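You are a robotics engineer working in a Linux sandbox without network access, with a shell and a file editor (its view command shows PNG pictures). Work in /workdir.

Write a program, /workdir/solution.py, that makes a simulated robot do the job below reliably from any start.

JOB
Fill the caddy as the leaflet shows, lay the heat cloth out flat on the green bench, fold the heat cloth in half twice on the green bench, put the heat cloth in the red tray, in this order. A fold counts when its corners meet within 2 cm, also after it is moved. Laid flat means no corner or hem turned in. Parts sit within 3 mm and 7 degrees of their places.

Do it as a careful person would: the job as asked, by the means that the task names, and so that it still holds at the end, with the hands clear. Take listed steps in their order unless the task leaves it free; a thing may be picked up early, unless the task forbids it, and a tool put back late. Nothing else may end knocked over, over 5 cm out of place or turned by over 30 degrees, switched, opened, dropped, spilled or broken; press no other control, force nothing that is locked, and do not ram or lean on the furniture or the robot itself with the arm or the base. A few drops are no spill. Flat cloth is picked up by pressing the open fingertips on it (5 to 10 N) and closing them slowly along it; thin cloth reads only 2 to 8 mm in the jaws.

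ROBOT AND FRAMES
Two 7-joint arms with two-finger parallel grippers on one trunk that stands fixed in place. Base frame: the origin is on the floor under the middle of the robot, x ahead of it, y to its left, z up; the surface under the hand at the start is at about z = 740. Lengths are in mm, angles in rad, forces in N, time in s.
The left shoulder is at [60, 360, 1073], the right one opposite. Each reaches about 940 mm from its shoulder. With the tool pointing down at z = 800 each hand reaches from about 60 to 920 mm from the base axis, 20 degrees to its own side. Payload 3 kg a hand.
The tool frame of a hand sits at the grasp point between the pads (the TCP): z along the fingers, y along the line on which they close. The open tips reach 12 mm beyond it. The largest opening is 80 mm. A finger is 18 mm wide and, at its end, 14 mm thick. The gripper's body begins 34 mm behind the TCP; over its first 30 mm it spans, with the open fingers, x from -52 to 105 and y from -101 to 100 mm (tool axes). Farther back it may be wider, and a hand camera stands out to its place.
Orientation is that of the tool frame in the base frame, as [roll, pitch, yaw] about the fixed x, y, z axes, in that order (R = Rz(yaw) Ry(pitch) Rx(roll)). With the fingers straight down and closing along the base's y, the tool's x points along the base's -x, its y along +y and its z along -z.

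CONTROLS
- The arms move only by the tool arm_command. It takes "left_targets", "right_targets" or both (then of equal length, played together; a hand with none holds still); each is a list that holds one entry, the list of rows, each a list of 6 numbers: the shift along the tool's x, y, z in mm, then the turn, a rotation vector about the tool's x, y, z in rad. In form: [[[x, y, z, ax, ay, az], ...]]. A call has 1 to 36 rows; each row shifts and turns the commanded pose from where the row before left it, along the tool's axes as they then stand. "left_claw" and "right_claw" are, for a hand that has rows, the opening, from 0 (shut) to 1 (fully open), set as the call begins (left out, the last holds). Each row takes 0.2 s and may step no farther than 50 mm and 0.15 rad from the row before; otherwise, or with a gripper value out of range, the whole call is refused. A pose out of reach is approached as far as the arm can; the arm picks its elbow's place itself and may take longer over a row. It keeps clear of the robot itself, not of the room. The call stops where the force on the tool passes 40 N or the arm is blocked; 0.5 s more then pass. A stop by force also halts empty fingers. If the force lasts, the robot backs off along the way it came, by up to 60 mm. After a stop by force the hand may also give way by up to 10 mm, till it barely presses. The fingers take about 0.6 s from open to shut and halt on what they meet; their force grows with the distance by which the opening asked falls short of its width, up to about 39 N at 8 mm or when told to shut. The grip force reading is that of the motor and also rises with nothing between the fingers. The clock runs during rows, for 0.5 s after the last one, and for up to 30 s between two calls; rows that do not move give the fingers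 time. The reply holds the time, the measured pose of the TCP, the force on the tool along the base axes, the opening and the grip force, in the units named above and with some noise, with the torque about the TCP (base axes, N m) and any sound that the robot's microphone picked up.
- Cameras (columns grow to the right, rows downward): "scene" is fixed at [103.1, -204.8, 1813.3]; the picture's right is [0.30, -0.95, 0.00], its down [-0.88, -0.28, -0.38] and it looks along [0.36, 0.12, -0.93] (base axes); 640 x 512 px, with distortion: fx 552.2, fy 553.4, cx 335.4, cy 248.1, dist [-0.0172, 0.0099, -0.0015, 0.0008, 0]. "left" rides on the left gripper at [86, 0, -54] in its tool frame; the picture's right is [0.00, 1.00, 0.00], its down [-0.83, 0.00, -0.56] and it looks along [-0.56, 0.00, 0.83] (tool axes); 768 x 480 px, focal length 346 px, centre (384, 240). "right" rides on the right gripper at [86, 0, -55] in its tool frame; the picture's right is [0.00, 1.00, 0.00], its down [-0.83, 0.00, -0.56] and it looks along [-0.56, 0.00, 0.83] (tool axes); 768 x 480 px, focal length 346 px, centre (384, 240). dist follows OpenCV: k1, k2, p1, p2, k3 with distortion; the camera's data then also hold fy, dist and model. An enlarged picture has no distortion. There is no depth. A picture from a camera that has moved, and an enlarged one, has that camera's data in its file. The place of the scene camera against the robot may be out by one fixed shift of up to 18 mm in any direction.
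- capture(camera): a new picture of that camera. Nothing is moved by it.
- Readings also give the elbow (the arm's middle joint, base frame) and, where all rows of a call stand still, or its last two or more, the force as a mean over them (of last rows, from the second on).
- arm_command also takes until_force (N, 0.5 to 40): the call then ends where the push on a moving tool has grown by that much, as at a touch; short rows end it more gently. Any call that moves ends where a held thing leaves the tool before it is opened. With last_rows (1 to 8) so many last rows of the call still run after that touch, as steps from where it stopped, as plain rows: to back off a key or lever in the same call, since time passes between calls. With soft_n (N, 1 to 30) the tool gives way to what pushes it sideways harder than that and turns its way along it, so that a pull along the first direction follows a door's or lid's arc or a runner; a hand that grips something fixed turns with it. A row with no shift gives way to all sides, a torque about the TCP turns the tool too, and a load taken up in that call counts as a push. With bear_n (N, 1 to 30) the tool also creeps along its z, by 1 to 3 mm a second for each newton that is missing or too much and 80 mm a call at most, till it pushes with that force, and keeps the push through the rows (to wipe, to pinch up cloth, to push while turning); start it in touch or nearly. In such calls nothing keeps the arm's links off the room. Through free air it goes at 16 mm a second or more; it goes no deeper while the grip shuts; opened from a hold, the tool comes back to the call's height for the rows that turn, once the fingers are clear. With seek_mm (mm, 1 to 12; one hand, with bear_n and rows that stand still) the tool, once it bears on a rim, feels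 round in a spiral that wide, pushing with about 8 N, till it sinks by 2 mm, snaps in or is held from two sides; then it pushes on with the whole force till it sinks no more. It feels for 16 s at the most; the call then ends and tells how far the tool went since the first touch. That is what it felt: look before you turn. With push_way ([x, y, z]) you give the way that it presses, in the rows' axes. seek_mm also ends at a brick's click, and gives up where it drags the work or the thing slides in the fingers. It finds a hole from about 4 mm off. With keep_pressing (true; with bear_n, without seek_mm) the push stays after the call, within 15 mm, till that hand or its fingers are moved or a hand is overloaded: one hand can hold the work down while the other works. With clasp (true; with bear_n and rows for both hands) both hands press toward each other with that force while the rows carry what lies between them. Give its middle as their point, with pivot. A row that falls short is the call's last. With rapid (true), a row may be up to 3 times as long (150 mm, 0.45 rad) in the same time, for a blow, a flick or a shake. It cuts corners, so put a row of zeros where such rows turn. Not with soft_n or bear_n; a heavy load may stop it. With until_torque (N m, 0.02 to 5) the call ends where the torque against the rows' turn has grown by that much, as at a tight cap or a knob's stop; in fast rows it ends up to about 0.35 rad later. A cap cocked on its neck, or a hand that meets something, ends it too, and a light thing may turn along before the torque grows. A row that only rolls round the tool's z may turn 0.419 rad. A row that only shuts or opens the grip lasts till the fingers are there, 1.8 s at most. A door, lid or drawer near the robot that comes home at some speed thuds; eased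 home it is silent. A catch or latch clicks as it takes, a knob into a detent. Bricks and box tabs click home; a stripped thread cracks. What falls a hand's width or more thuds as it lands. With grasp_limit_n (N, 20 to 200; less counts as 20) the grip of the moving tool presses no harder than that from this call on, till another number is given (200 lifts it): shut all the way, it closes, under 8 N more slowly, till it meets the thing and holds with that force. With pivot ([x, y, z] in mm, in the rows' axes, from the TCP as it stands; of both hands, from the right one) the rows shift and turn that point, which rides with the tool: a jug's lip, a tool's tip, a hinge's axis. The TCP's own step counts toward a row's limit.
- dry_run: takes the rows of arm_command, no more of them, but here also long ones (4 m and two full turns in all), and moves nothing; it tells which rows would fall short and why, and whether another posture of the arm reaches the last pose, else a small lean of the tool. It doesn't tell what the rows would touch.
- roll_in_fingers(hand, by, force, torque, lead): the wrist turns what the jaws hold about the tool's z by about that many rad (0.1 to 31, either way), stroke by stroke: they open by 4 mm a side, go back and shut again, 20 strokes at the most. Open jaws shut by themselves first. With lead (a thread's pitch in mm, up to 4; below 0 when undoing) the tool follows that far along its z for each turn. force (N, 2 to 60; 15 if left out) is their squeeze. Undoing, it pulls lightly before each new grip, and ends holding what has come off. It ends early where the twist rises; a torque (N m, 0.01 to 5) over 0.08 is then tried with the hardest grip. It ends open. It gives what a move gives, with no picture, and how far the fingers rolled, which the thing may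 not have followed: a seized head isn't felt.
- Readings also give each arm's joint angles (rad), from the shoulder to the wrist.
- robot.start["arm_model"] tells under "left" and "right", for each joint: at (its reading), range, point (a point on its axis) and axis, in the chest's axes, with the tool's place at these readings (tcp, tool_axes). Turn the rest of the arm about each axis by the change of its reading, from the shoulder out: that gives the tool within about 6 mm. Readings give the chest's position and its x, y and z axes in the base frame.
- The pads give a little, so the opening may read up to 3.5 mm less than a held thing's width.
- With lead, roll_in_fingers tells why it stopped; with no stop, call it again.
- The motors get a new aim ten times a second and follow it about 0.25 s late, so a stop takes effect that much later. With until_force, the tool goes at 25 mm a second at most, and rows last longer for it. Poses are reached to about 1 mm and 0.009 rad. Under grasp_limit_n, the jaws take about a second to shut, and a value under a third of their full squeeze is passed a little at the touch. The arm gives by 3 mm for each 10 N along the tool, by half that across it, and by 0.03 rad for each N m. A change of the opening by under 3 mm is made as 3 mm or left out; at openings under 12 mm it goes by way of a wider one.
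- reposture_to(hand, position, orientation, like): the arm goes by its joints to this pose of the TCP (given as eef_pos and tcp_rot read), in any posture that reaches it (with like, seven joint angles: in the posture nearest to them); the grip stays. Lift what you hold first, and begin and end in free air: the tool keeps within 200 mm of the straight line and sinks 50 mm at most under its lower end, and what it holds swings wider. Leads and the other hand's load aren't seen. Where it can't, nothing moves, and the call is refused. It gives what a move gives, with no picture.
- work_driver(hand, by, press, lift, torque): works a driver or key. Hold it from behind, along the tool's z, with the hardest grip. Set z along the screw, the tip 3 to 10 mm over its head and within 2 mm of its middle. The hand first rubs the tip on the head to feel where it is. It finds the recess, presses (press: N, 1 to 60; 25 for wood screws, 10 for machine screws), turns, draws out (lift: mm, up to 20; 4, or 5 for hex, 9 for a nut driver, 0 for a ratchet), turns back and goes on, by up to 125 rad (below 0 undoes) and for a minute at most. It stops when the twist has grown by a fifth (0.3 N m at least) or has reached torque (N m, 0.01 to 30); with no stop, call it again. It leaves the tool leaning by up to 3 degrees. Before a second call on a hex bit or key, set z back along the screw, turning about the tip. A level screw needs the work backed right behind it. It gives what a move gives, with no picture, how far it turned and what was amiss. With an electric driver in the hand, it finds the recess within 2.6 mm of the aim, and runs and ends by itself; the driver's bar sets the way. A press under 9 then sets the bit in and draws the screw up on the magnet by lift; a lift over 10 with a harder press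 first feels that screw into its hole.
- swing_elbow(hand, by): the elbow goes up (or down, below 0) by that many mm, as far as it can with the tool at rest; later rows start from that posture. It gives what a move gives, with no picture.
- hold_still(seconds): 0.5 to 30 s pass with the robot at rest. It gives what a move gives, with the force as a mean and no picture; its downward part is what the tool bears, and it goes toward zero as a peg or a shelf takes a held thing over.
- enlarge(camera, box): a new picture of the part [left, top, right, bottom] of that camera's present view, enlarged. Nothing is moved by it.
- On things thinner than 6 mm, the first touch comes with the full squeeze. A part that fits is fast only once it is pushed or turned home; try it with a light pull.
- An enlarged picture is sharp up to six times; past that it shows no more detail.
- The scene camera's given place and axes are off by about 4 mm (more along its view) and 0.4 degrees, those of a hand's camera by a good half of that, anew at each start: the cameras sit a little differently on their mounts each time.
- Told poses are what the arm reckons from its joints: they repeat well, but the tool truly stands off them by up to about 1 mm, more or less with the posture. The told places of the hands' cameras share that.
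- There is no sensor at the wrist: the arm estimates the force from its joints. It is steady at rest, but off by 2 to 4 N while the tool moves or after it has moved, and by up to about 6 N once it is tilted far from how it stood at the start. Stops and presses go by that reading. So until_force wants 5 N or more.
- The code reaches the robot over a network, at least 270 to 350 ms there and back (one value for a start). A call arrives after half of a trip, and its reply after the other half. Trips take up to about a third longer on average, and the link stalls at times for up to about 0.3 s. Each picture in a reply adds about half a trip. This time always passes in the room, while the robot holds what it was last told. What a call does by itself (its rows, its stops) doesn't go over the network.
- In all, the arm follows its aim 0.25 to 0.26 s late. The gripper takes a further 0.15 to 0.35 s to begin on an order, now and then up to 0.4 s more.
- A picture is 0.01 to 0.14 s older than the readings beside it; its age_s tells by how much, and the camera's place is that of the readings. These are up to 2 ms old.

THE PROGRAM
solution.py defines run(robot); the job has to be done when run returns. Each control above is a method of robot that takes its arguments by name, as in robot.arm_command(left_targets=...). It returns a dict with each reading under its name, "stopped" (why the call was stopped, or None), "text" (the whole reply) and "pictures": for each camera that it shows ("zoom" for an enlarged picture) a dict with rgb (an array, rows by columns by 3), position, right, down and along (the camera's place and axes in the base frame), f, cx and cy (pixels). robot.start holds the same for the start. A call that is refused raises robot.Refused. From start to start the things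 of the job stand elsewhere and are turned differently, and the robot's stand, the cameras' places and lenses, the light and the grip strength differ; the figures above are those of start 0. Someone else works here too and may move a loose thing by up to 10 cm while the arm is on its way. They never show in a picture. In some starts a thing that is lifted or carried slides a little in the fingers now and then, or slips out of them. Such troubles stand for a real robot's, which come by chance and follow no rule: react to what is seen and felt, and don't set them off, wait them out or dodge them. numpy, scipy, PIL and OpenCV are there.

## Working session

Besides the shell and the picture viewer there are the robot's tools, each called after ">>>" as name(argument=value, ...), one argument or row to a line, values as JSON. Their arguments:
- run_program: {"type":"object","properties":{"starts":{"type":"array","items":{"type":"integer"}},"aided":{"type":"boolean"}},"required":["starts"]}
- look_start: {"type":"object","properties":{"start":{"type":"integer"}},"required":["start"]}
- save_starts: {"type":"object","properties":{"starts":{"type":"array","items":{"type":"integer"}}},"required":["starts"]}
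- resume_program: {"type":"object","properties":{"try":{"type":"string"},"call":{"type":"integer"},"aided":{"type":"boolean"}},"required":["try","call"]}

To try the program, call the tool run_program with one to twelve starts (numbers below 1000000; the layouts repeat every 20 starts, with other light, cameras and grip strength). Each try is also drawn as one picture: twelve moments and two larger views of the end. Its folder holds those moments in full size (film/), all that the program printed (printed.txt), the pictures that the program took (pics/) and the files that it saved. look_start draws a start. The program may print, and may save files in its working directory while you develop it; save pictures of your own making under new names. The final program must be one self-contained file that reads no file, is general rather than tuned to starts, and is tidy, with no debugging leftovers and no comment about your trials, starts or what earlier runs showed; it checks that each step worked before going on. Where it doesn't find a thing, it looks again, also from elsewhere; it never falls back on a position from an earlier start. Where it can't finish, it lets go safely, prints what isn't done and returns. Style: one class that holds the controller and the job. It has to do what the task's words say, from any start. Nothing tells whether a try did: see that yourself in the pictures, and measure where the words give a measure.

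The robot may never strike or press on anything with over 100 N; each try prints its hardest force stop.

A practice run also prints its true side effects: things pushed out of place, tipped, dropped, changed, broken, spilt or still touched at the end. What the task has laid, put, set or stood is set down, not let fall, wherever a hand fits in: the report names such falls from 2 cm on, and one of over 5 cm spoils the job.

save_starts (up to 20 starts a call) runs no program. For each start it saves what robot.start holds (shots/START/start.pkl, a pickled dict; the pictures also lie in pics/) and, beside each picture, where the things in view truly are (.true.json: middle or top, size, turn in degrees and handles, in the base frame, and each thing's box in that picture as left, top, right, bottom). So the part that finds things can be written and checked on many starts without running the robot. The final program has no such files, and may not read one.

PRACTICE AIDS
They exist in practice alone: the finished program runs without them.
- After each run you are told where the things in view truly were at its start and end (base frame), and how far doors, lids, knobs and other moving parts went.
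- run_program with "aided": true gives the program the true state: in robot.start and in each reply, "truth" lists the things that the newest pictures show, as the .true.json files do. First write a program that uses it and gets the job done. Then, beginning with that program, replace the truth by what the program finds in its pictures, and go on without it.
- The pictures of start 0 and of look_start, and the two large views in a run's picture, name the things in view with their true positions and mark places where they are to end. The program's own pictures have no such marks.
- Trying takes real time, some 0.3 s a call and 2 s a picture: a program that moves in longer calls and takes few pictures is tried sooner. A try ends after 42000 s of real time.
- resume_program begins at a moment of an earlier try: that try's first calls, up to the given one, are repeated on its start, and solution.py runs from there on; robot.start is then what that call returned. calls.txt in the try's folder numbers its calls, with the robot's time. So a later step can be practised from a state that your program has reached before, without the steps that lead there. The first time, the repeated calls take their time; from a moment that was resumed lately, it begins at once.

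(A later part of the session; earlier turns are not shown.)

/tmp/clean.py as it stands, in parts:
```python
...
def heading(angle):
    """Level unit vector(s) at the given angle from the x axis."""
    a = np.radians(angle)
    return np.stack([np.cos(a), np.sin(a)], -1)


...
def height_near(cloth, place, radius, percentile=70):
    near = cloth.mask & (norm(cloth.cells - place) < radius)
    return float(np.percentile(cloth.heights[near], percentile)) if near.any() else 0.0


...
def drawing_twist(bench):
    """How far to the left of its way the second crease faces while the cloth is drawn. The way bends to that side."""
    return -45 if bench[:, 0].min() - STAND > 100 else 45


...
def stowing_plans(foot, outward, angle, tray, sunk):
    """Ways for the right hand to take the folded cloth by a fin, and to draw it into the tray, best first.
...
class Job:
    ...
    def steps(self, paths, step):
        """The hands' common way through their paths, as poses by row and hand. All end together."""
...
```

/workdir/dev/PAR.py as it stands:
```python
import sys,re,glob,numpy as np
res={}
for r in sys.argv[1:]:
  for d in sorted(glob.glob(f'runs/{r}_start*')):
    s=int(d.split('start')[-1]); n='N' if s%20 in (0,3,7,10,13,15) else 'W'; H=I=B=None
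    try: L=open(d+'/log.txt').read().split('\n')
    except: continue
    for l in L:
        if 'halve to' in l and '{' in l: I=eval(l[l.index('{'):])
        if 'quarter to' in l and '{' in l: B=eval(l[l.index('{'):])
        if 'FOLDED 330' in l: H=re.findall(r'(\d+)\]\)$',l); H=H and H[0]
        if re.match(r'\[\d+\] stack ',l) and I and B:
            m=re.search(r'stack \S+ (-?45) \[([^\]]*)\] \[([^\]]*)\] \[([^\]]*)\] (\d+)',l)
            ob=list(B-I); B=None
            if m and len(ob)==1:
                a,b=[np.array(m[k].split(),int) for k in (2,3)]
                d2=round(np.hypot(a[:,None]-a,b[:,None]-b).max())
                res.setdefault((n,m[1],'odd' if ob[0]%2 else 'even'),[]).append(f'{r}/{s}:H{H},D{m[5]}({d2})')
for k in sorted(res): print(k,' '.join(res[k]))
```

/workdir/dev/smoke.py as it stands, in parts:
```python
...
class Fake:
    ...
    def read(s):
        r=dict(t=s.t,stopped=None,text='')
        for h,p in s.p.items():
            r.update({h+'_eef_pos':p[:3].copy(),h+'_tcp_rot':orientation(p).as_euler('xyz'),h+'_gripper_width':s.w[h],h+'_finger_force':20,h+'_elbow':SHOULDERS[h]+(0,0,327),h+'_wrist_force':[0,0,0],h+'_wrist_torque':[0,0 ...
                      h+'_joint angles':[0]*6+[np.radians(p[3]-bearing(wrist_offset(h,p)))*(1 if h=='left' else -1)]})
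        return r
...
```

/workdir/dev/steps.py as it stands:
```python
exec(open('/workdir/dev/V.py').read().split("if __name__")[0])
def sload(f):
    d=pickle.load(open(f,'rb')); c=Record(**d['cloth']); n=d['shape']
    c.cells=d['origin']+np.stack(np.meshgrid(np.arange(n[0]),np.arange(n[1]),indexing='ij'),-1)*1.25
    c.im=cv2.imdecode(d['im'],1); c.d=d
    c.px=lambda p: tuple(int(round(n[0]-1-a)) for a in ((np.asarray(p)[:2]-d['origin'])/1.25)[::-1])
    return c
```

```bash
cd /workdir && cat dev/S2.sh && dev/S2.sh 166
```

```text
#!/bin/bash
# S2.sh RUN : one compact line per start
for d in /workdir/runs/$1_start*; do python - $d <<'P'
import sys,re
L=open(sys.argv[1]+'/log.txt').read().split('\n'); o=[]
for l in L:
    m=re.match(r'\[(\d+)\] (\S+) ?(.*)',l)
    if not m: continue
    t,k,r=m.groups()
    if k=='CADDY': o.append(f'C{t}')
    elif k=='ATTEMPT': o.append(f'|{t}:')
    elif k=='kinds': o.append('h'+''.join(x[0] for x in re.findall(r"'(corner|hem)'",r)))
    elif k=='rubbed': o.append('r')
    elif k=='cloth' and ')' in r:
        s=float(re.findall(r'([\d.]+)\)\)$',r)[0]) if re.findall(r'([\d.]+)\)\)$',r) else 0
        if 0.6<s<0.9 or (s<=0.6 and not(0.49<s<0.56 or 0.24<s<0.29)): o.append(f'{s:.1f}'[1:])
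    elif k=='FOLDED': o.append(('H' if r.startswith('330') else 'Q')+('+' if 'True' in r else '-')+(re.findall(r'(\d+)\]\)$',r) or ['?'])[0])
    elif k=='move' and 'passed its limit' in r: o.append('!'+re.search(r'at (\d+) N',r)[1]+'N')
    elif k=='move' and 'ELBOW' not in r: o.append('!slip' if 'left the tool' in r else '!stop')
    elif k=='ALL': o.append(f'DONE{t}')
    elif k=='UNFINISHED': o.append('UNF '+r)
    elif k=='Traceback': o.append('CRASH')
print(sys.argv[1].split('start')[-1],' '.join(o))
P
done
480 C330 |413: .4 hch .9 .9 hcc H+10 !slip Q+13 Q+16 DONE909
481 !slip !slip C413 |491: .4 hch .8 hhc !stop !stop r r r r r r hcc UNF dev time limit
482 C269 |347: .3 hcc .4 hcc .9 hcc .9 hhc r r r hch r .9 r .9 r UNF dev time limit
483 C313 |394: .3 hch .8 .8 hcc !stop !stop H+5 !slip Q+21 Q+20 hh |970: .3 hhc UNF dev time limit
484 C270 |354: .3 hcc hcc r r H+17 Q+15 Q+11 DONE961
485 C265 |340: .4 hch .9 hhc .8 hcc r r H+7 !slip Q+13 r Q+11 Q+12 DONE1053
486 C272 |348: .4 hch H+8 !slip !slip Q+12 Q+14 DONE752
487 C266 |342: hhc .4 hch .6 hch hch r r r r hch UNF dev time limit
488 C274 |351: .4 hcc hcc r H+15 Q+8 Q+11 Q+11 Q+11 hc |1003: UNF dev time limit
489 C272 |349: .3 hcc H+7 !slip Q+21 r Q+22 Q+24 DONE809
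490 !slip C406 |485: .3 hch hcc r hcc r r r hcc UNF dev time limit
491 C326 |410: .4 hch hcc hcc H+12 !slip Q+12 Q+12 DONE975
```

```bash
cd /workdir && for s in 488 489 483; do echo == $s; grep -nE 'halve to|ironed|FOLDED|ragged|quarter to|stack|quartered|fin|drawn|tray|soft|rubbed|can_follow' runs/166_start$s/log.txt | cut -c1-220 | sed -n '1,200p' | awk '/halve to/{f=1} f'; done
```

```text
== 488
57:[622] halve to [490.   -30.   176.13] {0, 1}
59:[654] ironed ('', [4, 15]) [0.0, 0.0]
61:[677] FOLDED 330.0 True [170. 170. 338. 338.] [9.0, 11.0] ('', [4, 15])
63:[682] ragged 55 [ 559. -202.] -49 7.46 9.0
64:[685] ragged 56 [583. 132.] 41 9.0 11.0
66:[698] quarter to [616.95 -14.87 -70.  ] [419.77 -26.43 754.53 175.73  22.     0.  ] [ 260.    113.31 1016.05   90.    -23.     -0.  ] {0, 3}
69:[721] soft 5.2 7.5
71:[751] stack 0 -45 [-3  0 -1 -3] [ 4  0 -2  1] [0 2 4 5] 7 6 4.8
72:[756] quartered ([[0, 0, 2], [1, -2, 5], [-2, -3, 5], [-5, -1, 0]], [8])
75:[777] FOLDED 165.0 True [167. 167. 171. 174.] [11.0] ([[0, 0, 2], [1, -2, 5], [-2, -3, 5], [-5, -1, 0]], [8])
77:[782] ragged 60 [598.  96.] 102 11.4 11.0
78:[782] fin [ 642.19 -113.98] corner [ 651.23 -135.78] angle -76.09
79:[811] tray [ 542. -291.    0.] [ 539. -282.    0.] 7.37
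82:[834] fin held 0.0 ([[0, 0, 2], [3, -3, 8], [-1, -5, 9], [-5, -1, 0]], [11])
83:[834] drawn 0.0 ([[0, 0, 2], [3, -3, 8], [-1, -5, 9], [-5, -1, 0]], [11]) [ 469.88 -363.12  763.5    90.07    0.      0.  ]
85:[858] FOLDED 165.0 True [167. 168. 172. 173.] [12.0] ([[0, 0, 2], [2, -3, 6], [-2, -7, 8], [-6, -1, 0]], [11])
87:[862] ragged 66 [601.  91.] 99 12.3 12.0
88:[862] fin [ 632.85 -122.13] corner [ 640.68 -144.39] angle -79.23
91:[880] FOLDED 165.0 True [166. 168. 172. 173.] [11.0] ([[0, 0, 2], [2, -3, 6], [-2, -7, 8], [-6, -1, 0]], [11])
93:[884] ragged 70 [602.  91.] 99 11.04 11.0
94:[884] fin [ 633.22 -121.76] corner [ 640.7  -144.15] angle -80.12
97:[902] FOLDED 165.0 True [167. 168. 172. 173.] [12.0] ([[0, 0, 2], [2, -3, 6], [-2, -7, 8], [-6, -1, 0]], [11])
99:[907] ragged 74 [602.  91.] 99 11.73 12.0
100:[936] tray [ 542. -369.    0.] [ 539. -282.    0.] 90
106:[986] can_follow no
110:[1038] tray [ 545. -282.    0.] [ 539. -282.    0.] 0
== 489
45:[484] halve to [610.  -50.    1.4] {2, 3}
48:[525] ironed ('', [6, 7]) [0.0, 0.0]
50:[548] FOLDED 330.0 True [167. 170. 335. 340.] [7.0, 5.0] ('', [6, 7])
52:[552] ragged 50 [520. 120.] 136 5.0 7.0
53:[556] ragged 51 [ 534. -218.] -133 10.44 5.0
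55:[566] quarter to [666.95 -62.87 -70.  ] [674.06 -48.39 755.18   1.21  11.     0.  ] [ 310.     63.29 1014.95   90.    -34.      0.  ] {1, 2}
57:[592] soft 5.8 4.6
60:[623] stack 0 -45 [ 2  0 16 12] [ -2   0 -11  -3] [ 0  1  8 10] 21 20 3.7
61:[628] quartered ([[0, 0, 11], [-5, -7, 0], [-8, -9, 1], [9, 1, 9]], [21])
64:[653] FOLDED 165.0 True [164. 168. 175. 180.] [13.0] ([[0, 0, 11], [-5, -7, 0], [-8, -9, 1], [9, 1, 9]], [21])
68:[687] rubbed ([[0, 0, 10], [-5, -8, 0], [-8, -9, 1], [10, 1, 8]], [22])
70:[699] FOLDED 165.0 True [167. 168. 171. 179.] [13.0] ([[0, 0, 10], [-5, -8, 0], [-8, -9, 1], [10, 1, 8]], [22])
72:[703] ragged 58 [615. 107.] 105 15.03 13.0
73:[703] fin [ 671.64 -102.18] corner [ 681.71 -123.53] angle -73.38
74:[732] tray [ 590. -330.    0.] [ 590. -330.    0.] 0.0
79:[774] fin held 5.5 ([[0, 0, 10], [-6, -8, 0], [-8, -9, 1], [9, 1, 8]], [21])
80:[787] drawn 5.3 ([[0, 0, 14], [-15, 8, 4], [-17, 8, 6], [3, -4, 13]], [24]) [ 517.88 -402.12  763.5    90.22    0.      0.  ]
82:[805] FOLDED 165.0 True [165. 168. 177. 177.] [15.0] ([[0, 0, 14], [-14, 8, 4], [-16, 8, 6], [4, -4, 13]], [24])
84:[809] ragged 64 [ 668. -249.] 46 22.87 15.0
== 483
57:[618] halve to [470.   -10.    85.19] {0, 3}
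59:[655] ironed ('', [2, 5]) [0.0, 0.0]
64:[686] FOLDED 330.0 True [168. 169. 336. 338.] [12.0, 7.0] ('', [2, 5])
66:[690] ragged 56 [295. -75.] -140 10.0 12.0
67:[694] ragged 57 [ 628. -107.] -50 7.08 7.0
69:[705] quarter to [ 552.33 -134.5   200.  ] [475.74  56.23 754.53  85.02  22.     0.  ] [ 752.31 -435.   1016.05    0.    -23.      0.  ] {0, 1}
71:[726] soft 5.6 7.0
73:[766] stack 0 45 [-1  0 11  3] [ -4   0 -17 -12] [0 2 6 6] 21 20 4.9
74:[772] quartered ([[0, 0, 2], [-4, 2, 0], [-10, 8, 6], [-11, 17, 6]], [21])
76:[790] FOLDED 165.0 True [165. 165. 176. 180.] [9.0] ([[0, 0, 2], [-4, 2, 0], [-10, 8, 6], [-11, 17, 6]], [21])
78:[794] ragged 61 [636. -60.] 30 22.73 9.0
79:[794] fin [ 457.88 -177.93] corner [ 435.64 -185.8 ] angle -151.89
80:[823] tray [ 440. -360.    0.] [ 437. -333.    0.] 24.94
84:[850] fin held 0.0 ([[0, 0, 2], [-4, 1, 0], [-12, 6, 7], [-11, 16, 6]], [20])
85:[850] drawn 0.0 ([[0, 0, 2], [-4, 1, 0], [-12, 6, 7], [-11, 16, 6]], [20]) [ 367.88 -432.12  763.5     1.03    0.      0.  ]
87:[871] FOLDED 165.0 True [166. 167. 176. 179.] [8.0] ([[0, 0, 2], [-4, 1, 0], [-13, 5, 7], [-12, 15, 6]], [20])
89:[875] ragged 67 [638. -75.] 33 25.5 8.0
90:[904] tray [ 440. -417.    0.] [ 437. -333.    0.] 90
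106:[1093] tray [ 437. -336.    0.] [ 437. -333.    0.] 0
```

```bash
cd /workdir && cat dev/G.py; ls runs/166_start488/steps runs/166_start489/steps runs/166_start483/steps | tr '\n' ' '; python dev/PAR.py 166
```

```text
# G.py W C run:start:a-b ... -> cropped montage of steps
import sys; exec(open('/workdir/dev/steps.py').read())
W,C=int(sys.argv[1]),int(sys.argv[2]); ims=[]
for a in sys.argv[3:]:
    r,s,n=a.split(':'); d=sorted(glob.glob(f'/workdir/runs/{r}_start{s}'))[-1]
    ns=[k for p in n.split(',') for k in (range(int(p.split('-')[0]),int(p.split('-')[1])+1) if '-' in p else [int(p)])]
    for k in ns:
        f=f'{d}/steps/{k:02d}.png'
        if not os.path.exists(f): ims.append(np.zeros((W,W,3))); continue
        im=cv2.imread(f)[...,::-1]; c=sload(f[:-3]+'pkl'); m=(c.outline.min(0)+c.outline.max(0))/2; x,y=c.px(m); h=int(os.environ.get('H',170))
        top=im[:26,:].copy(); im=np.pad(im,((200,200),(200,200),(0,0)))[y+200-h:y+200+h,x+200-h:x+200+h].copy()
        msk=(top.min(-1)>245)[:,:2*h]; im[:26][:,:msk.shape[1]][msk]=255
        cv2.putText(im,s,(4,2*h-6),0,0.7,(255,255,0),2); ims.append(im)
sheet(ims,C,W)
runs/166_start483/steps: 01.pkl 01.png 02.pkl 02.png 03.pkl 03.png 04.pkl 04.png 05.pkl 05.png 06.pkl 06.png 07.pkl 07.png 08.pkl 08.png 09.pkl 09.png 10.pkl 10.png 11.pkl 11.png  runs/166_start488/steps: 01.pkl 01.png 02.pkl 02.png 03.pkl 03.png 04.pkl 04.png 05.pkl 05.png 06.pkl 06.png 07.pkl 07.png 08.pkl 08.png 09.pkl 09.png 10.pkl 10.png 11.pkl 11.png 12.pkl 12.png 13.pkl 13.png 14.pkl 14.png 15.pkl 15.png  runs/166_start489/steps: 01.pkl 01.png 02.pkl 02.png 03.pkl 03.png 04.pkl 04.png 05.pkl 05.png 06.pkl 06.png 07.pkl 07.png 08.pkl 08.png 09.pkl 09.png 10.pkl 10.png ('N', '45', 'odd') 166/480:H10,D14(14) 166/483:H5,D21(20)
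('W', '-45', 'odd') 166/484:H17,D16(14) 166/485:H7,D12(6) 166/486:H8,D12(12) 166/488:H15,D7(6) 166/489:H7,D21(19) 166/491:H12,D12(3)
```

```bash
cd /workdir && H=130 python dev/G.py 390 4 166:488:8-11 166:483:7-9 166:480:7 166:489:7,9,10,11; grep -n "STEP" runs/166_start488/log.txt | tail -8 | cut -c1-200; grep -hE 'fin held|fin \[' runs/16[36]_start*/log.txt | cut -c1-100
```

```text
76:[777] STEP 8 [[603.0, 98.0, 743.0], [604.0, 96.0, 746.0], [601.0, 95.0, 746.0], [598.0, 97.0, 741.0]] None
80:[822] STEP 9 [[603.0, 98.0, 743.0], [604.0, 96.0, 746.0], [601.0, 95.0, 746.0], [598.0, 97.0, 741.0]] {'right': (([ 639., -120.,  756.,  149.,    0.,    0.]), 46)}
86:[858] STEP 10 [[607.0, 93.0, 743.0], [609.0, 90.0, 747.0], [605.0, 86.0, 749.0], [601.0, 92.0, 741.0]] None
89:[869] STEP 11 [[607.0, 93.0, 743.0], [609.0, 90.0, 747.0], [605.0, 86.0, 749.0], [601.0, 92.0, 741.0]] None
92:[880] STEP 12 [[607.0, 93.0, 743.0], [609.0, 90.0, 747.0], [605.0, 86.0, 749.0], [601.0, 92.0, 741.0]] None
95:[891] STEP 13 [[607.0, 93.0, 743.0], [609.0, 90.0, 747.0], [605.0, 86.0, 749.0], [601.0, 92.0, 741.0]] None
98:[902] STEP 14 [[607.0, 93.0, 743.0], [609.0, 90.0, 747.0], [605.0, 86.0, 749.0], [601.0, 92.0, 741.0]] None
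103:[964] STEP 15 [[607.0, 93.0, 743.0], [609.0, 90.0, 747.0], [605.0, 86.0, 749.0], [601.0, 92.0, 741.0]] {'left': (([ 614.,   55.,  752., -126.,    0.,    0.]), 42)}
[817] fin [ 648.59 -220.73] corner [ 658.1  -242.34] angle -74.87
[867] fin held 4.2 ([[0, 0, 2], [-8, -9, 4], [-11, -8, 0], [-7, -2, 2]], [14])
[768] fin [ 651.78 -222.13] corner [ 662.93 -242.93] angle -70.42
[826] fin held 4.1 ([[0, 0, 3], [-1, -2, 0], [4, -2, 1], [5, 0, 3]], [7])
[668] fin [ 592.26 -218.4 ] corner [ 602.76 -239.54] angle -72.21
[718] fin held 0.0 ([[0, 0, 1], [-2, -4, 3], [-8, -8, 9], [-3, -1, 0]], [14])
[746] fin [ 590.14 -221.75] corner [ 599.88 -243.25] angle -74.22
[778] fin held 0.0 ([[0, 0, 1], [-2, -4, 3], [-9, -9, 9], [-3, -2, 0]], [15])
[868] fin [ 694.82 -163.08] corner [ 704.79 -184.47] angle -73.63
[939] fin held 5.3 ([[0, 0, 5], [11, 0, 0], [14, -1, 7], [3, 1, 5]], [14])
[808] fin [ 461.26 -224.99] corner [ 439.04 -232.93] angle -151.71
[887] fin held 5.0 ([[0, 0, 2], [-4, 0, 0], [-1, -3, 7], [-4, 5, 4]], [9])
[1690] fin [ 605.45 -201.99] corner [ 616.62 -222.78] angle -70.37
[1750] fin held 3.9 ([[0, 0, 2], [14, 2, 9], [9, -2, 13], [-3, 0, 0]], [19])
[684] fin [ 464.89 -177.28] corner [ 442.45 -184.62] angle -153.27
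[754] fin held 4.2 ([[0, 0, 1], [0, -8, 0], [-2, -8, 5], [-3, 4, 5]], [13])
[844] fin [ 595.2  -194.61] corner [ 604.45 -216.32] angle -75.53
[893] fin held 3.6 ([[0, 0, 0], [9, 0, 0], [13, 1, 2], [3, 0, 1]], [13])
[823] fin [ 435.12 -335.94] corner [ 412.84 -343.75] angle -152.06
[877] fin held 4.8 ([[0, 0, 4], [-5, 8, 3], [-2, 1, 2], [2, -3, 0]], [13])
[794] fin [ 457.88 -177.93] corner [ 435.64 -185.8 ] angle -151.89
[850] fin held 0.0 ([[0, 0, 2], [-4, 1, 0], [-12, 6, 7], [-11, 16, 6]], [20])
[844] fin [ 652.68 -225.4 ] corner [ 663.11 -246.58] angle -72.4
[926] fin held 5.1 ([[0, 0, 1], [-7, -3, 5], [-13, -6, 7], [-3, -2, 0]], [16])
[953] fin [ 624.76 -203.74] corner [ 636.26 -224.34] angle -69.44
[1019] fin held 4.3 ([[0, 0, 3], [-1, 1, 5], [-5, -3, 9], [0, 0, 0]], [11])
[668] fin [ 596.13 -217.74] corner [ 604.93 -239.64] angle -76.71
[719] fin held 3.7 ([[0, 0, 5], [-4, -3, 0], [-4, -2, 2], [7, 3, 2]], [13])
[782] fin [ 642.19 -113.98] corner [ 651.23 -135.78] angle -76.09
[834] fin held 0.0 ([[0, 0, 2], [3, -3, 8], [-1, -5, 9], [-5, -1, 0]], [11])
[862] fin [ 632.85 -122.13] corner [ 640.68 -144.39] angle -79.23
[884] fin [ 633.22 -121.76] corner [ 640.7  -144.15] angle -80.12
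[703] fin [ 671.64 -102.18] corner [ 681.71 -123.53] angle -73.38
[774] fin held 5.5 ([[0, 0, 10], [-6, -8, 0], [-8, -9, 1], [9, 1, 8]], [21])
[880] fin [ 598.55 -158.36] corner [ 609.01 -179.52] angle -72.3
[941] fin held 4.0 ([[0, 0, 2], [0, -1, 4], [-3, -1, 12], [-1, -2, 0]], [12])
```

View /workdir/v/m.png

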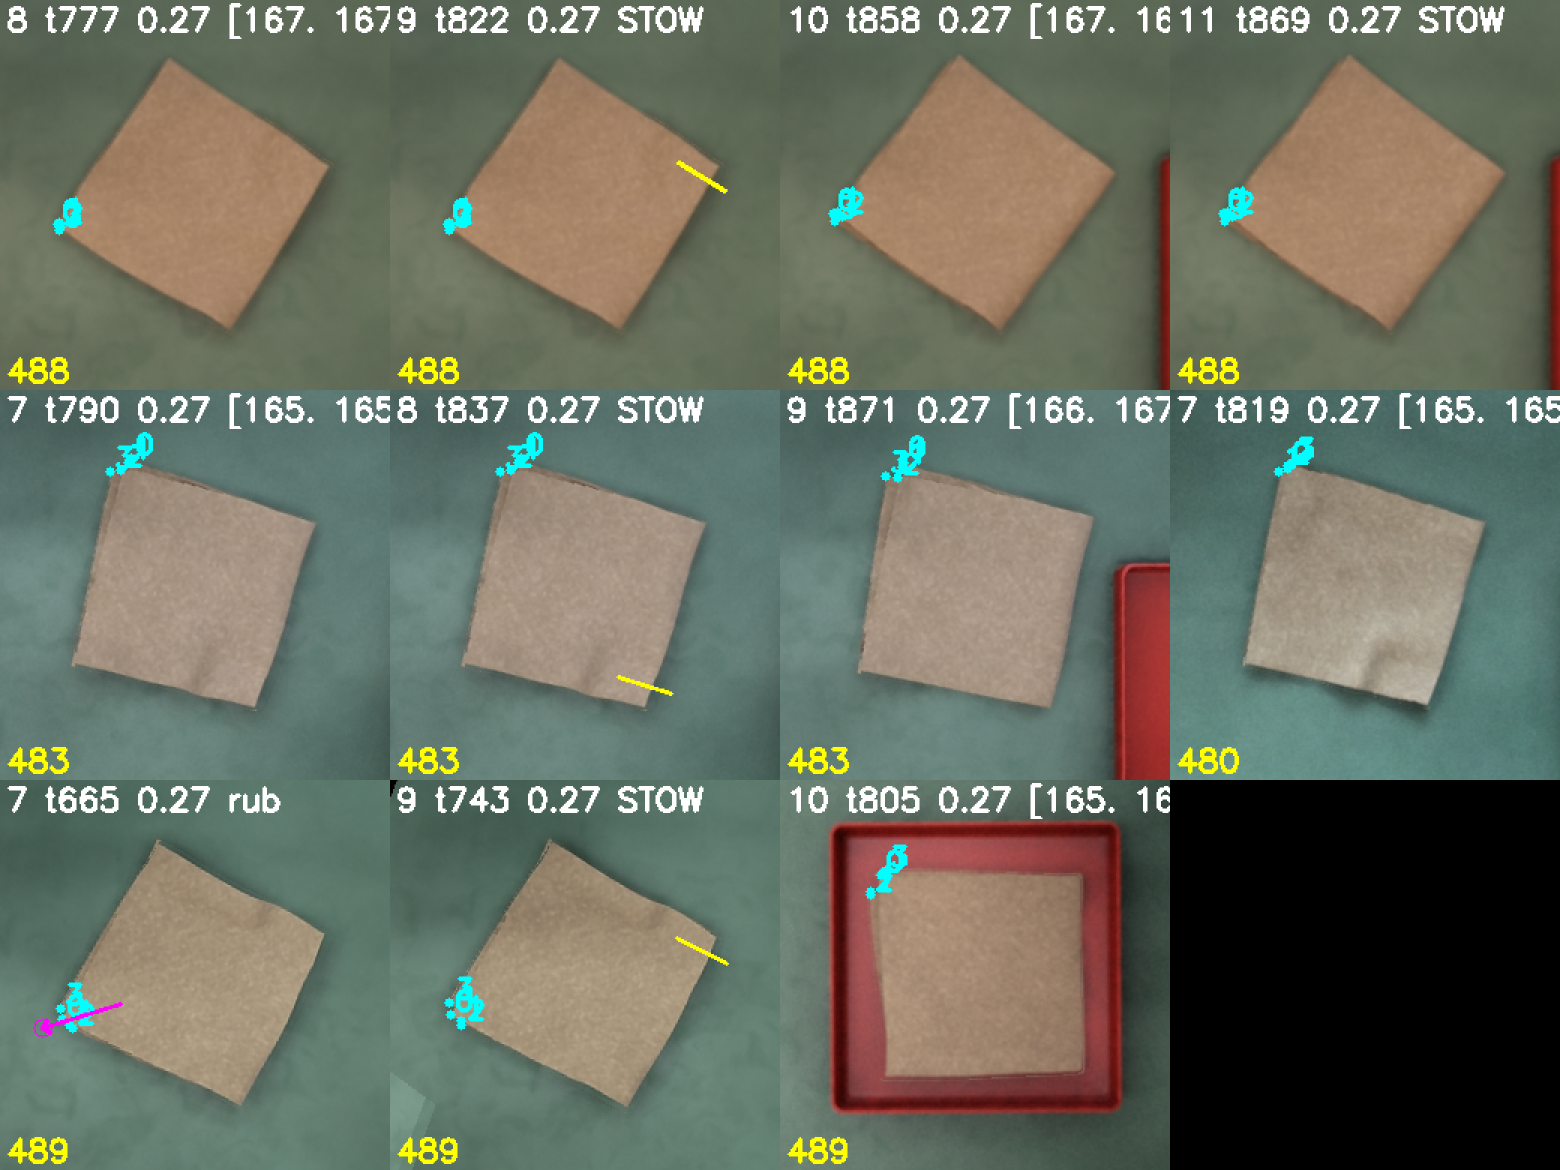

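```bash
cd /workdir && cat dev/steps.py; cat src/30_cloth_vision.py | sed -n '95,264p'
```

```text
exec(open('/workdir/dev/V.py').read().split("if __name__")[0])
def sload(f):
    d=pickle.load(open(f,'rb')); c=Record(**d['cloth']); n=d['shape']
    c.cells=d['origin']+np.stack(np.meshgrid(np.arange(n[0]),np.arange(n[1]),indexing='ij'),-1)*1.25
    c.im=cv2.imdecode(d['im'],1); c.d=d
    c.px=lambda p: tuple(int(round(n[0]-1-a)) for a in ((np.asarray(p)[:2]-d['origin'])/1.25)[::-1])
    return c
    """The places of the outline at which the cloth may be taken: its tips, and where it runs straight.

    Each has the directions of its hems, ahead and back, and a worth that is highest for a true corner.
    A hold that is one or two steps deep has both fingers on the cloth, and so takes only the top layer.
    """
    outline = cloth.outline
    angles, tips = find_tips(outline, 11, 125)
    straight = (np.abs(angles - 180) < 25) & (np.arange(len(outline)) % 7 == 0)
    holds = []
    for index in np.flatnonzero(tips | straight):
        place = outline[index]
        if tips[index]:
            arms = [outline[(index + way * np.arange(4, 17)) % len(outline)] for way in (1, -1)]
            lines = [(arm.mean(0), unit(arm[-5:].mean(0) - arm[:5].mean(0))) for arm in arms]
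            hems, blunt = [way for _, way in lines], norm(meeting(*lines) - place)
            bend = max(np.ptp((arm - point) @ across(way)) for arm, (point, way) in zip(arms, lines))
            worth = (np.interp(angles[index], (45, 75, 103, 125), (0.4, 1, 1, 0.4))
                     * np.interp(bend, (2, 8), (1, 0.6)) * np.interp(blunt, (3, 9), (1, 0.6)))
            place = meeting(*lines) if blunt < 4 else place
        else:
            hems = unit(outline[(index + 11) % len(outline)] - outline[index - 11]) * [[1], [-1]]
            worth = np.interp(abs(angles[index] - 180), (8, 25), (0.6, 0.45))
        holds.append(Record(place=place, hems=hems, worth=worth, angle=angles[index], along=2.0 * index,
                            deep=deep * (angles[index] > 65), vain=False))
    return holds


def fit_quadrangle(outline):
    """The corners, counterclockwise, of the four-sided shape that an outline follows."""
    corners = cv2.boxPoints(cv2.minAreaRect(np.float32(outline))).astype(float)
    if cv2.contourArea(np.float32(corners), oriented=True) < 0:
        corners = corners[::-1]
    for reach in (25, 8, 4):
        lines = []
        for start, end in zip(corners, np.roll(corners, -1, 0)):
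            way, length = unit(end - start), norm(end - start)
            along, inside = (outline - start) @ way, (outline - start) @ across(way)
            near = (along > 20) & (along < length - 20) & (np.abs(inside) < reach)
            slope, offset = np.polyfit(along[near], inside[near], 1) if near.sum() > 20 else (0, 0)
            lines.append((start + across(way) * offset, unit(way + across(way) * slope)))
        corners = np.array([meeting(lines[index - 1], lines[index]) for index in range(4)])
    return corners


def find_corners(cloth):
    """The corners of a cloth that lies four-sided: where each should be, its true tip, and the way out."""
    corners = fit_quadrangle(cloth.outline)
    sides = unit(np.roll(corners, -1, 0) - corners)
    ways = unit(np.roll(sides, 1, 0) - sides)
    return corners, cloth.outline[(cloth.outline @ ways.T).argmax(0)], ways


def find_middles(cloth):
    """The middle of each side of a cloth that lies four-sided, halfway between its tips, and the ways in."""
    tips = find_corners(cloth)[1]
    ways = unit(np.roll(tips, -1, 0) - tips)
    middles = (np.roll(tips, -1, 0) + tips) / 2
    for middle, way in zip(middles, ways):
        along, inside = (cloth.outline - middle) @ way, (cloth.outline - middle) @ across(way)
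        middle += across(way) * np.median(inside[np.argsort(np.abs(along) + np.abs(inside) / 4)[:9]])
    return middles, across(ways)


def side_toward(cloth, direction):
    """The middle of the side of the cloth that faces a direction, and the way in from there."""
    middles, ways = find_middles(cloth)
    index = (ways @ heading(direction)).argmin()
    return middles[index], ways[index]


def flaw_at(cloth, place, way, lack):
    """What is amiss at a place on the outline: how much cloth is lacking there, and how far it stands up.

    It is a tent if it also stands up well inside the hem's proper line, and a curl otherwise.
    """
    edge, behind = (height_near(cloth, place - way * depth, 6, 50) for depth in (6, max(25 - lack, 10)))
    thickness = height_near(cloth, place - way * 8, 20)
    height, tent = min(max(edge, behind), 2 * thickness + 3), behind > 8 and thickness > 6.5
    high = cloth.mask & (norm(cloth.cells - place) < 36) & (cloth.heights > 0.75 * height)
    if tent and high.any():
        place = place + across(way) * ((cloth.cells[high].mean(0) - place) @ across(way))
    return Record(place=place, way=way, lack=lack, height=height, tent=tent, thickness=thickness)


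def find_flaws(cloth):
    """Where the cloth falls short of a full square or stands up, worst first, each with the way to its hem's middle.

    Of two opposite hems that may be the cause of a lack, the one that is turned in is the thicker.
    """
    tree, (corners, tips, ways) = KDTree(cloth.outline), find_corners(cloth)
    ends = np.where(norm(tips - corners)[:, None] > 9, corners, tips)
    sides = np.roll(ends, -1, 0) - ends
    lacks = np.maximum(CLOTH - 2 - norm(sides), 0)
    shares = np.linspace(0.1, 0.9, 17)[:, None]
    flaws = []
    for index, (corner, end, side) in enumerate(zip(corners, ends, sides)):
        outward = -across(unit(side))
        hem = end + side * shares + outward * np.interp(shares, (0, 1), lacks[[index - 1, index - 3]])
        for points, way, (most, highest) in ((corner[None], ways[index], (9, 8.5)), (hem, outward, (10, 14))):
            depths, nearest = tree.query(points)
            depths *= value_at(cloth, cloth.mask, points) < 0.5
            found = [flaw_at(cloth, place, unit(point - place + 10 * way) if depth else way, depth)
                     for point, place, depth in zip(points, cloth.outline[nearest], depths)]
            sizes = np.array([max(flaw.lack / most, flaw.height / highest) for flaw in found])
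            weights = np.cumsum(sizes ** 3 * (sizes > 1))
            if weights[-1]:
                flaws.append(found[np.searchsorted(weights, weights[-1] / 2)])
    for flaw in flaws:
        hem = unit(sides[np.abs(sides @ flaw.way).argmin()])
        flaw.hem = hem * np.sign((cloth.centre - flaw.place) @ hem)
    flaws = [flaw for flaw in flaws if flaw.thickness > 4.5 or not any(
        flaw.way @ other.way < -0.95 and other.thickness >= flaw.thickness + 2 for other in flaws)]
    return sorted(flaws, key=lambda flaw: -max(flaw.lack, flaw.height) * min(flaw.thickness + 1, 8))


def side_lengths(corners):
    return norm(np.roll(corners, -1, 0) - corners)


def is_flat(cloth):
    """Whether the cloth is a full square, with straight hems and sharp corners."""
    corners, tips, _ = find_corners(cloth)
    hems = np.linspace(corners, np.roll(corners, -1, 0), 40)
    lacks = KDTree(cloth.outline).query(hems)[0] * (value_at(cloth, cloth.mask, hems) < 0.5)
    return side_lengths(corners).min() > CLOTH - 9 and side_lengths(tips).min() > CLOTH - 13 and lacks.max() < 8


def upper_side(cloth, bias):
    """The way to the half of a flat cloth that is best on top in the first fold; the longer, the more it matters.

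    A curled corner on the bias would be tucked in underneath. One off the bias would stand up on the folded cloth.
    """
    upper = np.zeros(2)
    for _, tip, way in zip(*find_corners(cloth)):
        curl = height_near(cloth, tip - way * 3, 8, 50) - height_near(cloth, tip - way * 80, 45, 30)
        on_bias = abs(way @ heading(bias)) > 0.707
        upper += way * np.interp(curl, (2, 4, 7, 13), (0, 0.05, 0.4, 1.2) if on_bias else (0, -0.25, -0.7, -1))
    return upper


def is_oblong(cloth, length):
    """Whether the cloth is a rectangle of half its width and a length."""
    corners, tips, _ = find_corners(cloth)
    excess = np.sort(side_lengths(corners)) - np.repeat((CLOTH / 2, length), 2)
    return -8 < excess.min() and excess.max() < 16 and norm(tips - corners).max() < 40


def loose_corners(cloth, crease):
    """The corners of a folded cloth that lie opposite the direction of the crease: their tips, ways out and heights."""
    return [Record(place=tip, way=way, height=min(height_near(cloth, tip - way * 14, 14, 85), 20))
            for _, tip, way in zip(*find_corners(cloth)) if way @ heading(crease) < -0.4]


def raggedness(view, corner, floor):
    """About how far the layers of a loose corner are apart, over a floor at a height.

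    It shows in how blunt and how notched the corner is, and in the span of the tips that stick out of it.
    """
    cells = grid(corner.place - 100, corner.place + 100, 0.5)
    mask = largest(opened(blend([view], 'cloth', at(cells, BENCH + 4))[0] > 0.5, 1))
    if mask.mean() < 0.02:
        return np.inf
    outline = outline_of(mask, cells, 1.0)
    outline = outline - outline[(outline @ corner.way).argmax()]
    near = np.float32(outline[norm(outline) < 55])
    notch = -gap(cv2.convexHull(near)[:, 0], near).min()
    frames = (turned(near, turn - bearing(corner.way)) for turn in range(20, 71))
    blunt = min(points.max(0).sum() - points.sum(1).max() for points in frames)
    tips = outline[find_tips(outline, 4, 140)[1] & (norm(outline) < 45)]
    return max(blunt + 2 * notch, np.hypot(norm(tips[:, None] - tips).max(initial=0), corner.height - floor - 2))
```

```bash
cd /workdir && grep -n "def clearance" -A32 src/20_hand.py; grep -n "def tray_points" -A8 src/*.py
```

```text
65:def clearance(poses, opening, points, closing=False):
66-    """For each pose, how near the hand comes to any of the points; negative where it covers one."""
67-    half, inner = opening / 2, -1e3 if closing else opening / 2
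68-    boxes = np.array([  # spans along the tool's x, sideways from its middle, and behind the TCP
69-        (-9, 9, inner, half + 14, -12, 6), (-9, 9, inner, half + 17, 6, 12), (-9, 9, inner, half + 21, 12, 17),
70-        (-10, 10, inner, half + 26, 17, 35), (-21, 21, -1e3, 101, 34, 100), (-27, 27, -1e3, 101, 55, 100),
71-        (-52, 0, -1e3, 17, 44, 100), (0, 80, -1e3, 17, 69, 100), (75, 106, -1e3, 16, 49, 100),
72-        (-58, 58, -1e3, 58, 100, 280)], np.float32)
73-    poses = np.atleast_2d(poses)
74-    nearest = np.full(len(poses), 60.0)
75-    for index, (pose, axes) in enumerate(zip(poses, orientation(poses).as_matrix())):
76-        local = ((points - pose[:3]) @ axes * (1, 1, -1)).astype(np.float32)
77-        local[:, 1] = np.abs(local[:, 1])
78-        local = local[(np.abs(local[:, :2]).max(1) < 150) & (local[:, 2] > -50), None]
79-        if len(local):
80-            outside = np.maximum(boxes[:, ::2] - local, local - boxes[:, 1::2])
81-            nearest[index] = (norm(np.maximum(outside, 0)) + np.minimum(outside.max(-1), 0)).min()
82-    return nearest
83-
84-
85-def part_points(name, pose, foot=BENCH):
86-    """Points on the surface of an upright part."""
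87-    part = PARTS[name]
88-    rim = placed(ring(part.radius, 16, part.square)[0], pose)
89-    top = part.height if name in TUBE_COLOURS else part.band[1]
90-    layers = [at(rim, foot + height) for height in np.arange(top, 20, -9)]
91-    return np.vstack(layers + [at([pose] * 3, foot + np.linspace(top, part.height, 3))])
92-
93-
94-def caddy_points(pose):
95-    return at(placed(grid((-85, -55), (86, 56), 10).reshape(-1, 2), pose), CADDY_TOP)
96-
97-
src/20_hand.py:104:def tray_points(pose):
src/20_hand.py-105-    return at(placed(ring(115, 80, square=True)[0], pose), BENCH + 30)
src/20_hand.py-106-
src/20_hand.py-107-
src/20_hand.py-108-def wall_points(bench):
src/20_hand.py-109-    """Points on the wall behind the bench."""
src/20_hand.py-110-    return np.insert(grid((-700, BENCH + 60), (400, 1400), 40).reshape(-1, 2), 0, bench[:, 0].max() + 12, axis=1)
src/20_hand.py-111-
src/20_hand.py-112-
```

```bash
cd /workdir && cat > dev/FN.py <<'E'
import sys,re; exec(open('/workdir/dev/steps.py').read())
for r in sys.argv[1:]:
  for d in sorted(glob.glob(f'/workdir/runs/{r}_start*')):
    L=open(d+'/log.txt').read().split('\n')
    for i,l in enumerate(L):
        m=re.match(r'\[\d+\] fin \[(.*?)\] corner \[(.*?)\] angle (\S+)',l)
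        if not m: continue
        foot,corner=(np.array(m[k].split(),float) for k in (1,2)); angle=float(m[3])
        st=next((re.search(r'STEP (\d+)',x)[1] for x in L[i:] if 'STEP' in x),None)
        if st is None: continue
        held=next((x for x in L[i+1:] if 'fin ' in x),'')
        c=sload(f'{d}/steps/{int(st):02d}.pkl'); k=c.d['known']; tw=drawing_twist(k['bench']); out=heading(angle+tw)
        hs=[height_near(c,foot+out*o,6,50) for o in (10,4,-4,-14,-30)]
        n=[len(stowing_plans(foot,out,angle,k['tray'],s)) for s in (0,1)]
        print(d[-12:],st,np.round(hs),n,held.split('fin ')[-1][:8],re.findall(r'\[(\d+)\]\)',held), (foot-k['tray'][:2]).round(), (k['tray'][1]).round())
E
python dev/FN.py 160 161 162 163 166 2>&1 | tail -50
```

```text
Traceback (most recent call last):
  File "/workdir/dev/FN.py", line 4, in <module>
    L=open(d+'/log.txt').read().split('\n')
      ~~~~^^^^^^^^^^^^^^
FileNotFoundError: [Errno 2] No such file or directory: '/workdir/runs/161_start403/log.txt'
```

```bash
cd /workdir && sed -i "s#    L=open(d+'/log.txt')#    if not os.path.exists(d+'/log.txt'): continue\n    L=open(d+'/log.txt')#" dev/FN.py && grep -l "fin held" runs/*/log.txt | sed 's#runs/##; s#_.*##' | sort -un | tr '\n' ' '; python dev/FN.py $(seq 150 166) 2>&1 | tail -70
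```

```text
087 088 089 104 107 113 123 133 144 150 152 155 158 162 163 164 165 166 150_start240 4 [14. 17. 12. 11.  8.] [2, 2] held 7.8 ['34'] [ 24. 174.] -522.0
152_start300 10 [13. 15.  8.  7.  5.] [2, 0] held 3.2 ['12'] [ 53. 174.] -504.0
152_start301 11 [15. 17. 10.  8.  7.] [2, 2] held 3.4 ['8'] [ 99. 236.] -432.0
152_start302 30 [14. 17. 12.  8.  7.] [2, 2] held 4.0 ['20'] [ 87. 206.] -336.0
152_start303 12 [14. 15. 10.  9.  8.] [2, 2] held 5.1 ['23'] [ 80. 177.] -369.0
152_start306 16 [12. 14.  9.  9.  7.] [2, 2] held 3.9 ['5'] [107. 173.] -384.0
152_start307 31 [13. 14. 10.  9.  9.] [2, 0] held 4.0 ['20'] [ 80. 174.] -444.0
152_start313 28 [10. 13.  7.  6.  6.] [2, 0] held 3.7 ['17'] [ 81. 171.] -450.0
155_start320 10 [11. 14. 10.  8.  6.] [2, 0] held 0.0 ['20'] [ -7. 173.] -537.0
155_start320 12 [ 8. 10.  9.  9.  7.] [2, 0] held 3.7 ['19'] [ -8. 172.] -537.0
155_start321 12 [17. 17. 11.  9.  9.] [2, 2] held 3.9 ['17'] [ 92. 239.] -432.0
155_start322 12 [14. 15.  8.  7.  6.] [2, 2] held 3.6 ['18'] [ 78. 204.] -339.0
155_start324 9 [13. 15. 10. 10. 11.] [2, 0] held 3.9 ['8'] [104. 169.] -435.0
155_start325 31 [13. 15. 11. 10.  6.] [2, 2] held 4.2 ['22'] [ 88. 182.] -381.0
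155_start326 9 [12. 15. 12. 10. 10.] [2, 2] held 3.3 ['9'] [104. 177.] -387.0
155_start327 18 [11. 12.  9.  8.  6.] [0, 0] [ 522.22 [] [ 82. 169.] -456.0
155_start327 20 [ 9. 11.  6.  6.  5.] [0, 0]  [] [ 82. 168.] -456.0
155_start328 9 [12. 14.  8.  7.  6.] [2, 2] held 0.0 ['9'] [102. 175.] -288.0
155_start328 11 [11. 13.  9.  9. 10.] [2, 2] held 6.7 ['8'] [102. 173.] -288.0
155_start329 9 [14. 17. 10. 10. 10.] [2, 2] held 3.5 ['11'] [104. 170.] -363.0
155_start330 21 [11. 13.  9.  7.  7.] [2, 0] held 4.3 ['22'] [ 24. 173.] -423.0
158_start342 8 [13. 15. 10. 10.  7.] [2, 2] held 3.9 ['10'] [108. 180.] -342.0
158_start349 11 [14. 17. 14. 12. 14.] [2, 2] held 4.1 ['15'] [ 82. 233.] -342.0
158_start350 16 [13. 14. 10. 10.  9.] [2, 2] held 3.6 ['17'] [ 58. 184.] -393.0
158_start359 16 [12. 14.  7.  5.  5.] [2, 2] held 4.0 ['22'] [ 82. 234.] -381.0
162_start423 8 [12. 15. 19.  8.  8.] [2, 2] held 0.0 ['11'] [ 18. 183.] -363.0
162_start428 13 [13. 15. 11. 11. 11.] [2, 2] held 4.2 ['28'] [ 87. 238.] -291.0
162_start453 9 [13. 14. 10. 10. 12.] [0, 0] held 5.3 ['16'] [-62. 164.] -441.0
163_start461 9 [12. 15. 17.  9.  8.] [2, 2] held 4.2 ['14'] [110. 211.] -432.0
163_start464 8 [13. 15. 10.  8.  6.] [2, 2] held 4.1 ['7'] [113. 216.] -438.0
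163_start466 7 [13. 17. 21.  9.  7.] [2, 2] held 0.0 ['14'] [101. 181.] -399.0
163_start466 9 [10. 13. 10.  9.  7.] [2, 2] held 0.0 ['15'] [ 99. 177.] -399.0
163_start469 8 [15. 19. 13. 12.  9.] [2, 2] held 5.3 ['14'] [105. 179.] -342.0
163_start470 9 [13. 15. 17.  8.  7.] [2, 2] held 5.0 ['9'] [ 21. 183.] -408.0
163_start472 21 [15. 17. 17. 10.  8.] [2, 2] held 3.9 ['19'] [114. 179.] -381.0
163_start475 7 [12. 13.  9.  9.  7.] [2, 2] held 4.2 ['13'] [ 25. 183.] -360.0
163_start478 9 [14. 17. 10.  9.  7.] [2, 2] held 3.6 ['13'] [104. 180.] -375.0
164_start466 1 [13. 17. 19.  9.  8.] [2, 2] held 0.0 ['15'] [101. 181.] -399.0
165_start466 1 [13. 15. 19.  8.  7.] [2, 2] held 5.0 ['14'] [101. 181.] -399.0
166_start480 8 [11. 14. 10.  8.  8.] [2, 2] held 4.8 ['13'] [ -5. 183.] -519.0
166_start483 8 [13. 15. 12.  9.  7.] [2, 2] held 0.0 ['20'] [ 18. 182.] -360.0
166_start484 10 [13. 15. 10.  9.  9.] [2, 2] held 5.1 ['16'] [114. 207.] -432.0
166_start485 13 [17. 19. 15. 12. 10.] [2, 2] held 4.3 ['11'] [ 83. 186.] -390.0
166_start486 7 [12. 15. 10.  9.  7.] [2, 2] held 3.7 ['13'] [102. 175.] -393.0
166_start488 9 [14. 17. 10. 10.  8.] [2, 2] held 0.0 ['11'] [100. 177.] -291.0
166_start488 11 [7. 8. 8. 7. 6.] [2, 0] [ 633.22 [] [ 91. 169.] -291.0
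166_start488 13 [6. 8. 8. 6. 5.] [2, 0]  [] [ 91. 169.] -291.0
166_start489 9 [14. 17. 10.  7.  6.] [2, 2] held 5.5 ['21'] [ 82. 228.] -330.0
166_start491 9 [14. 17. 10.  8.  6.] [2, 2] held 4.0 ['12'] [111. 178.] -336.0
```

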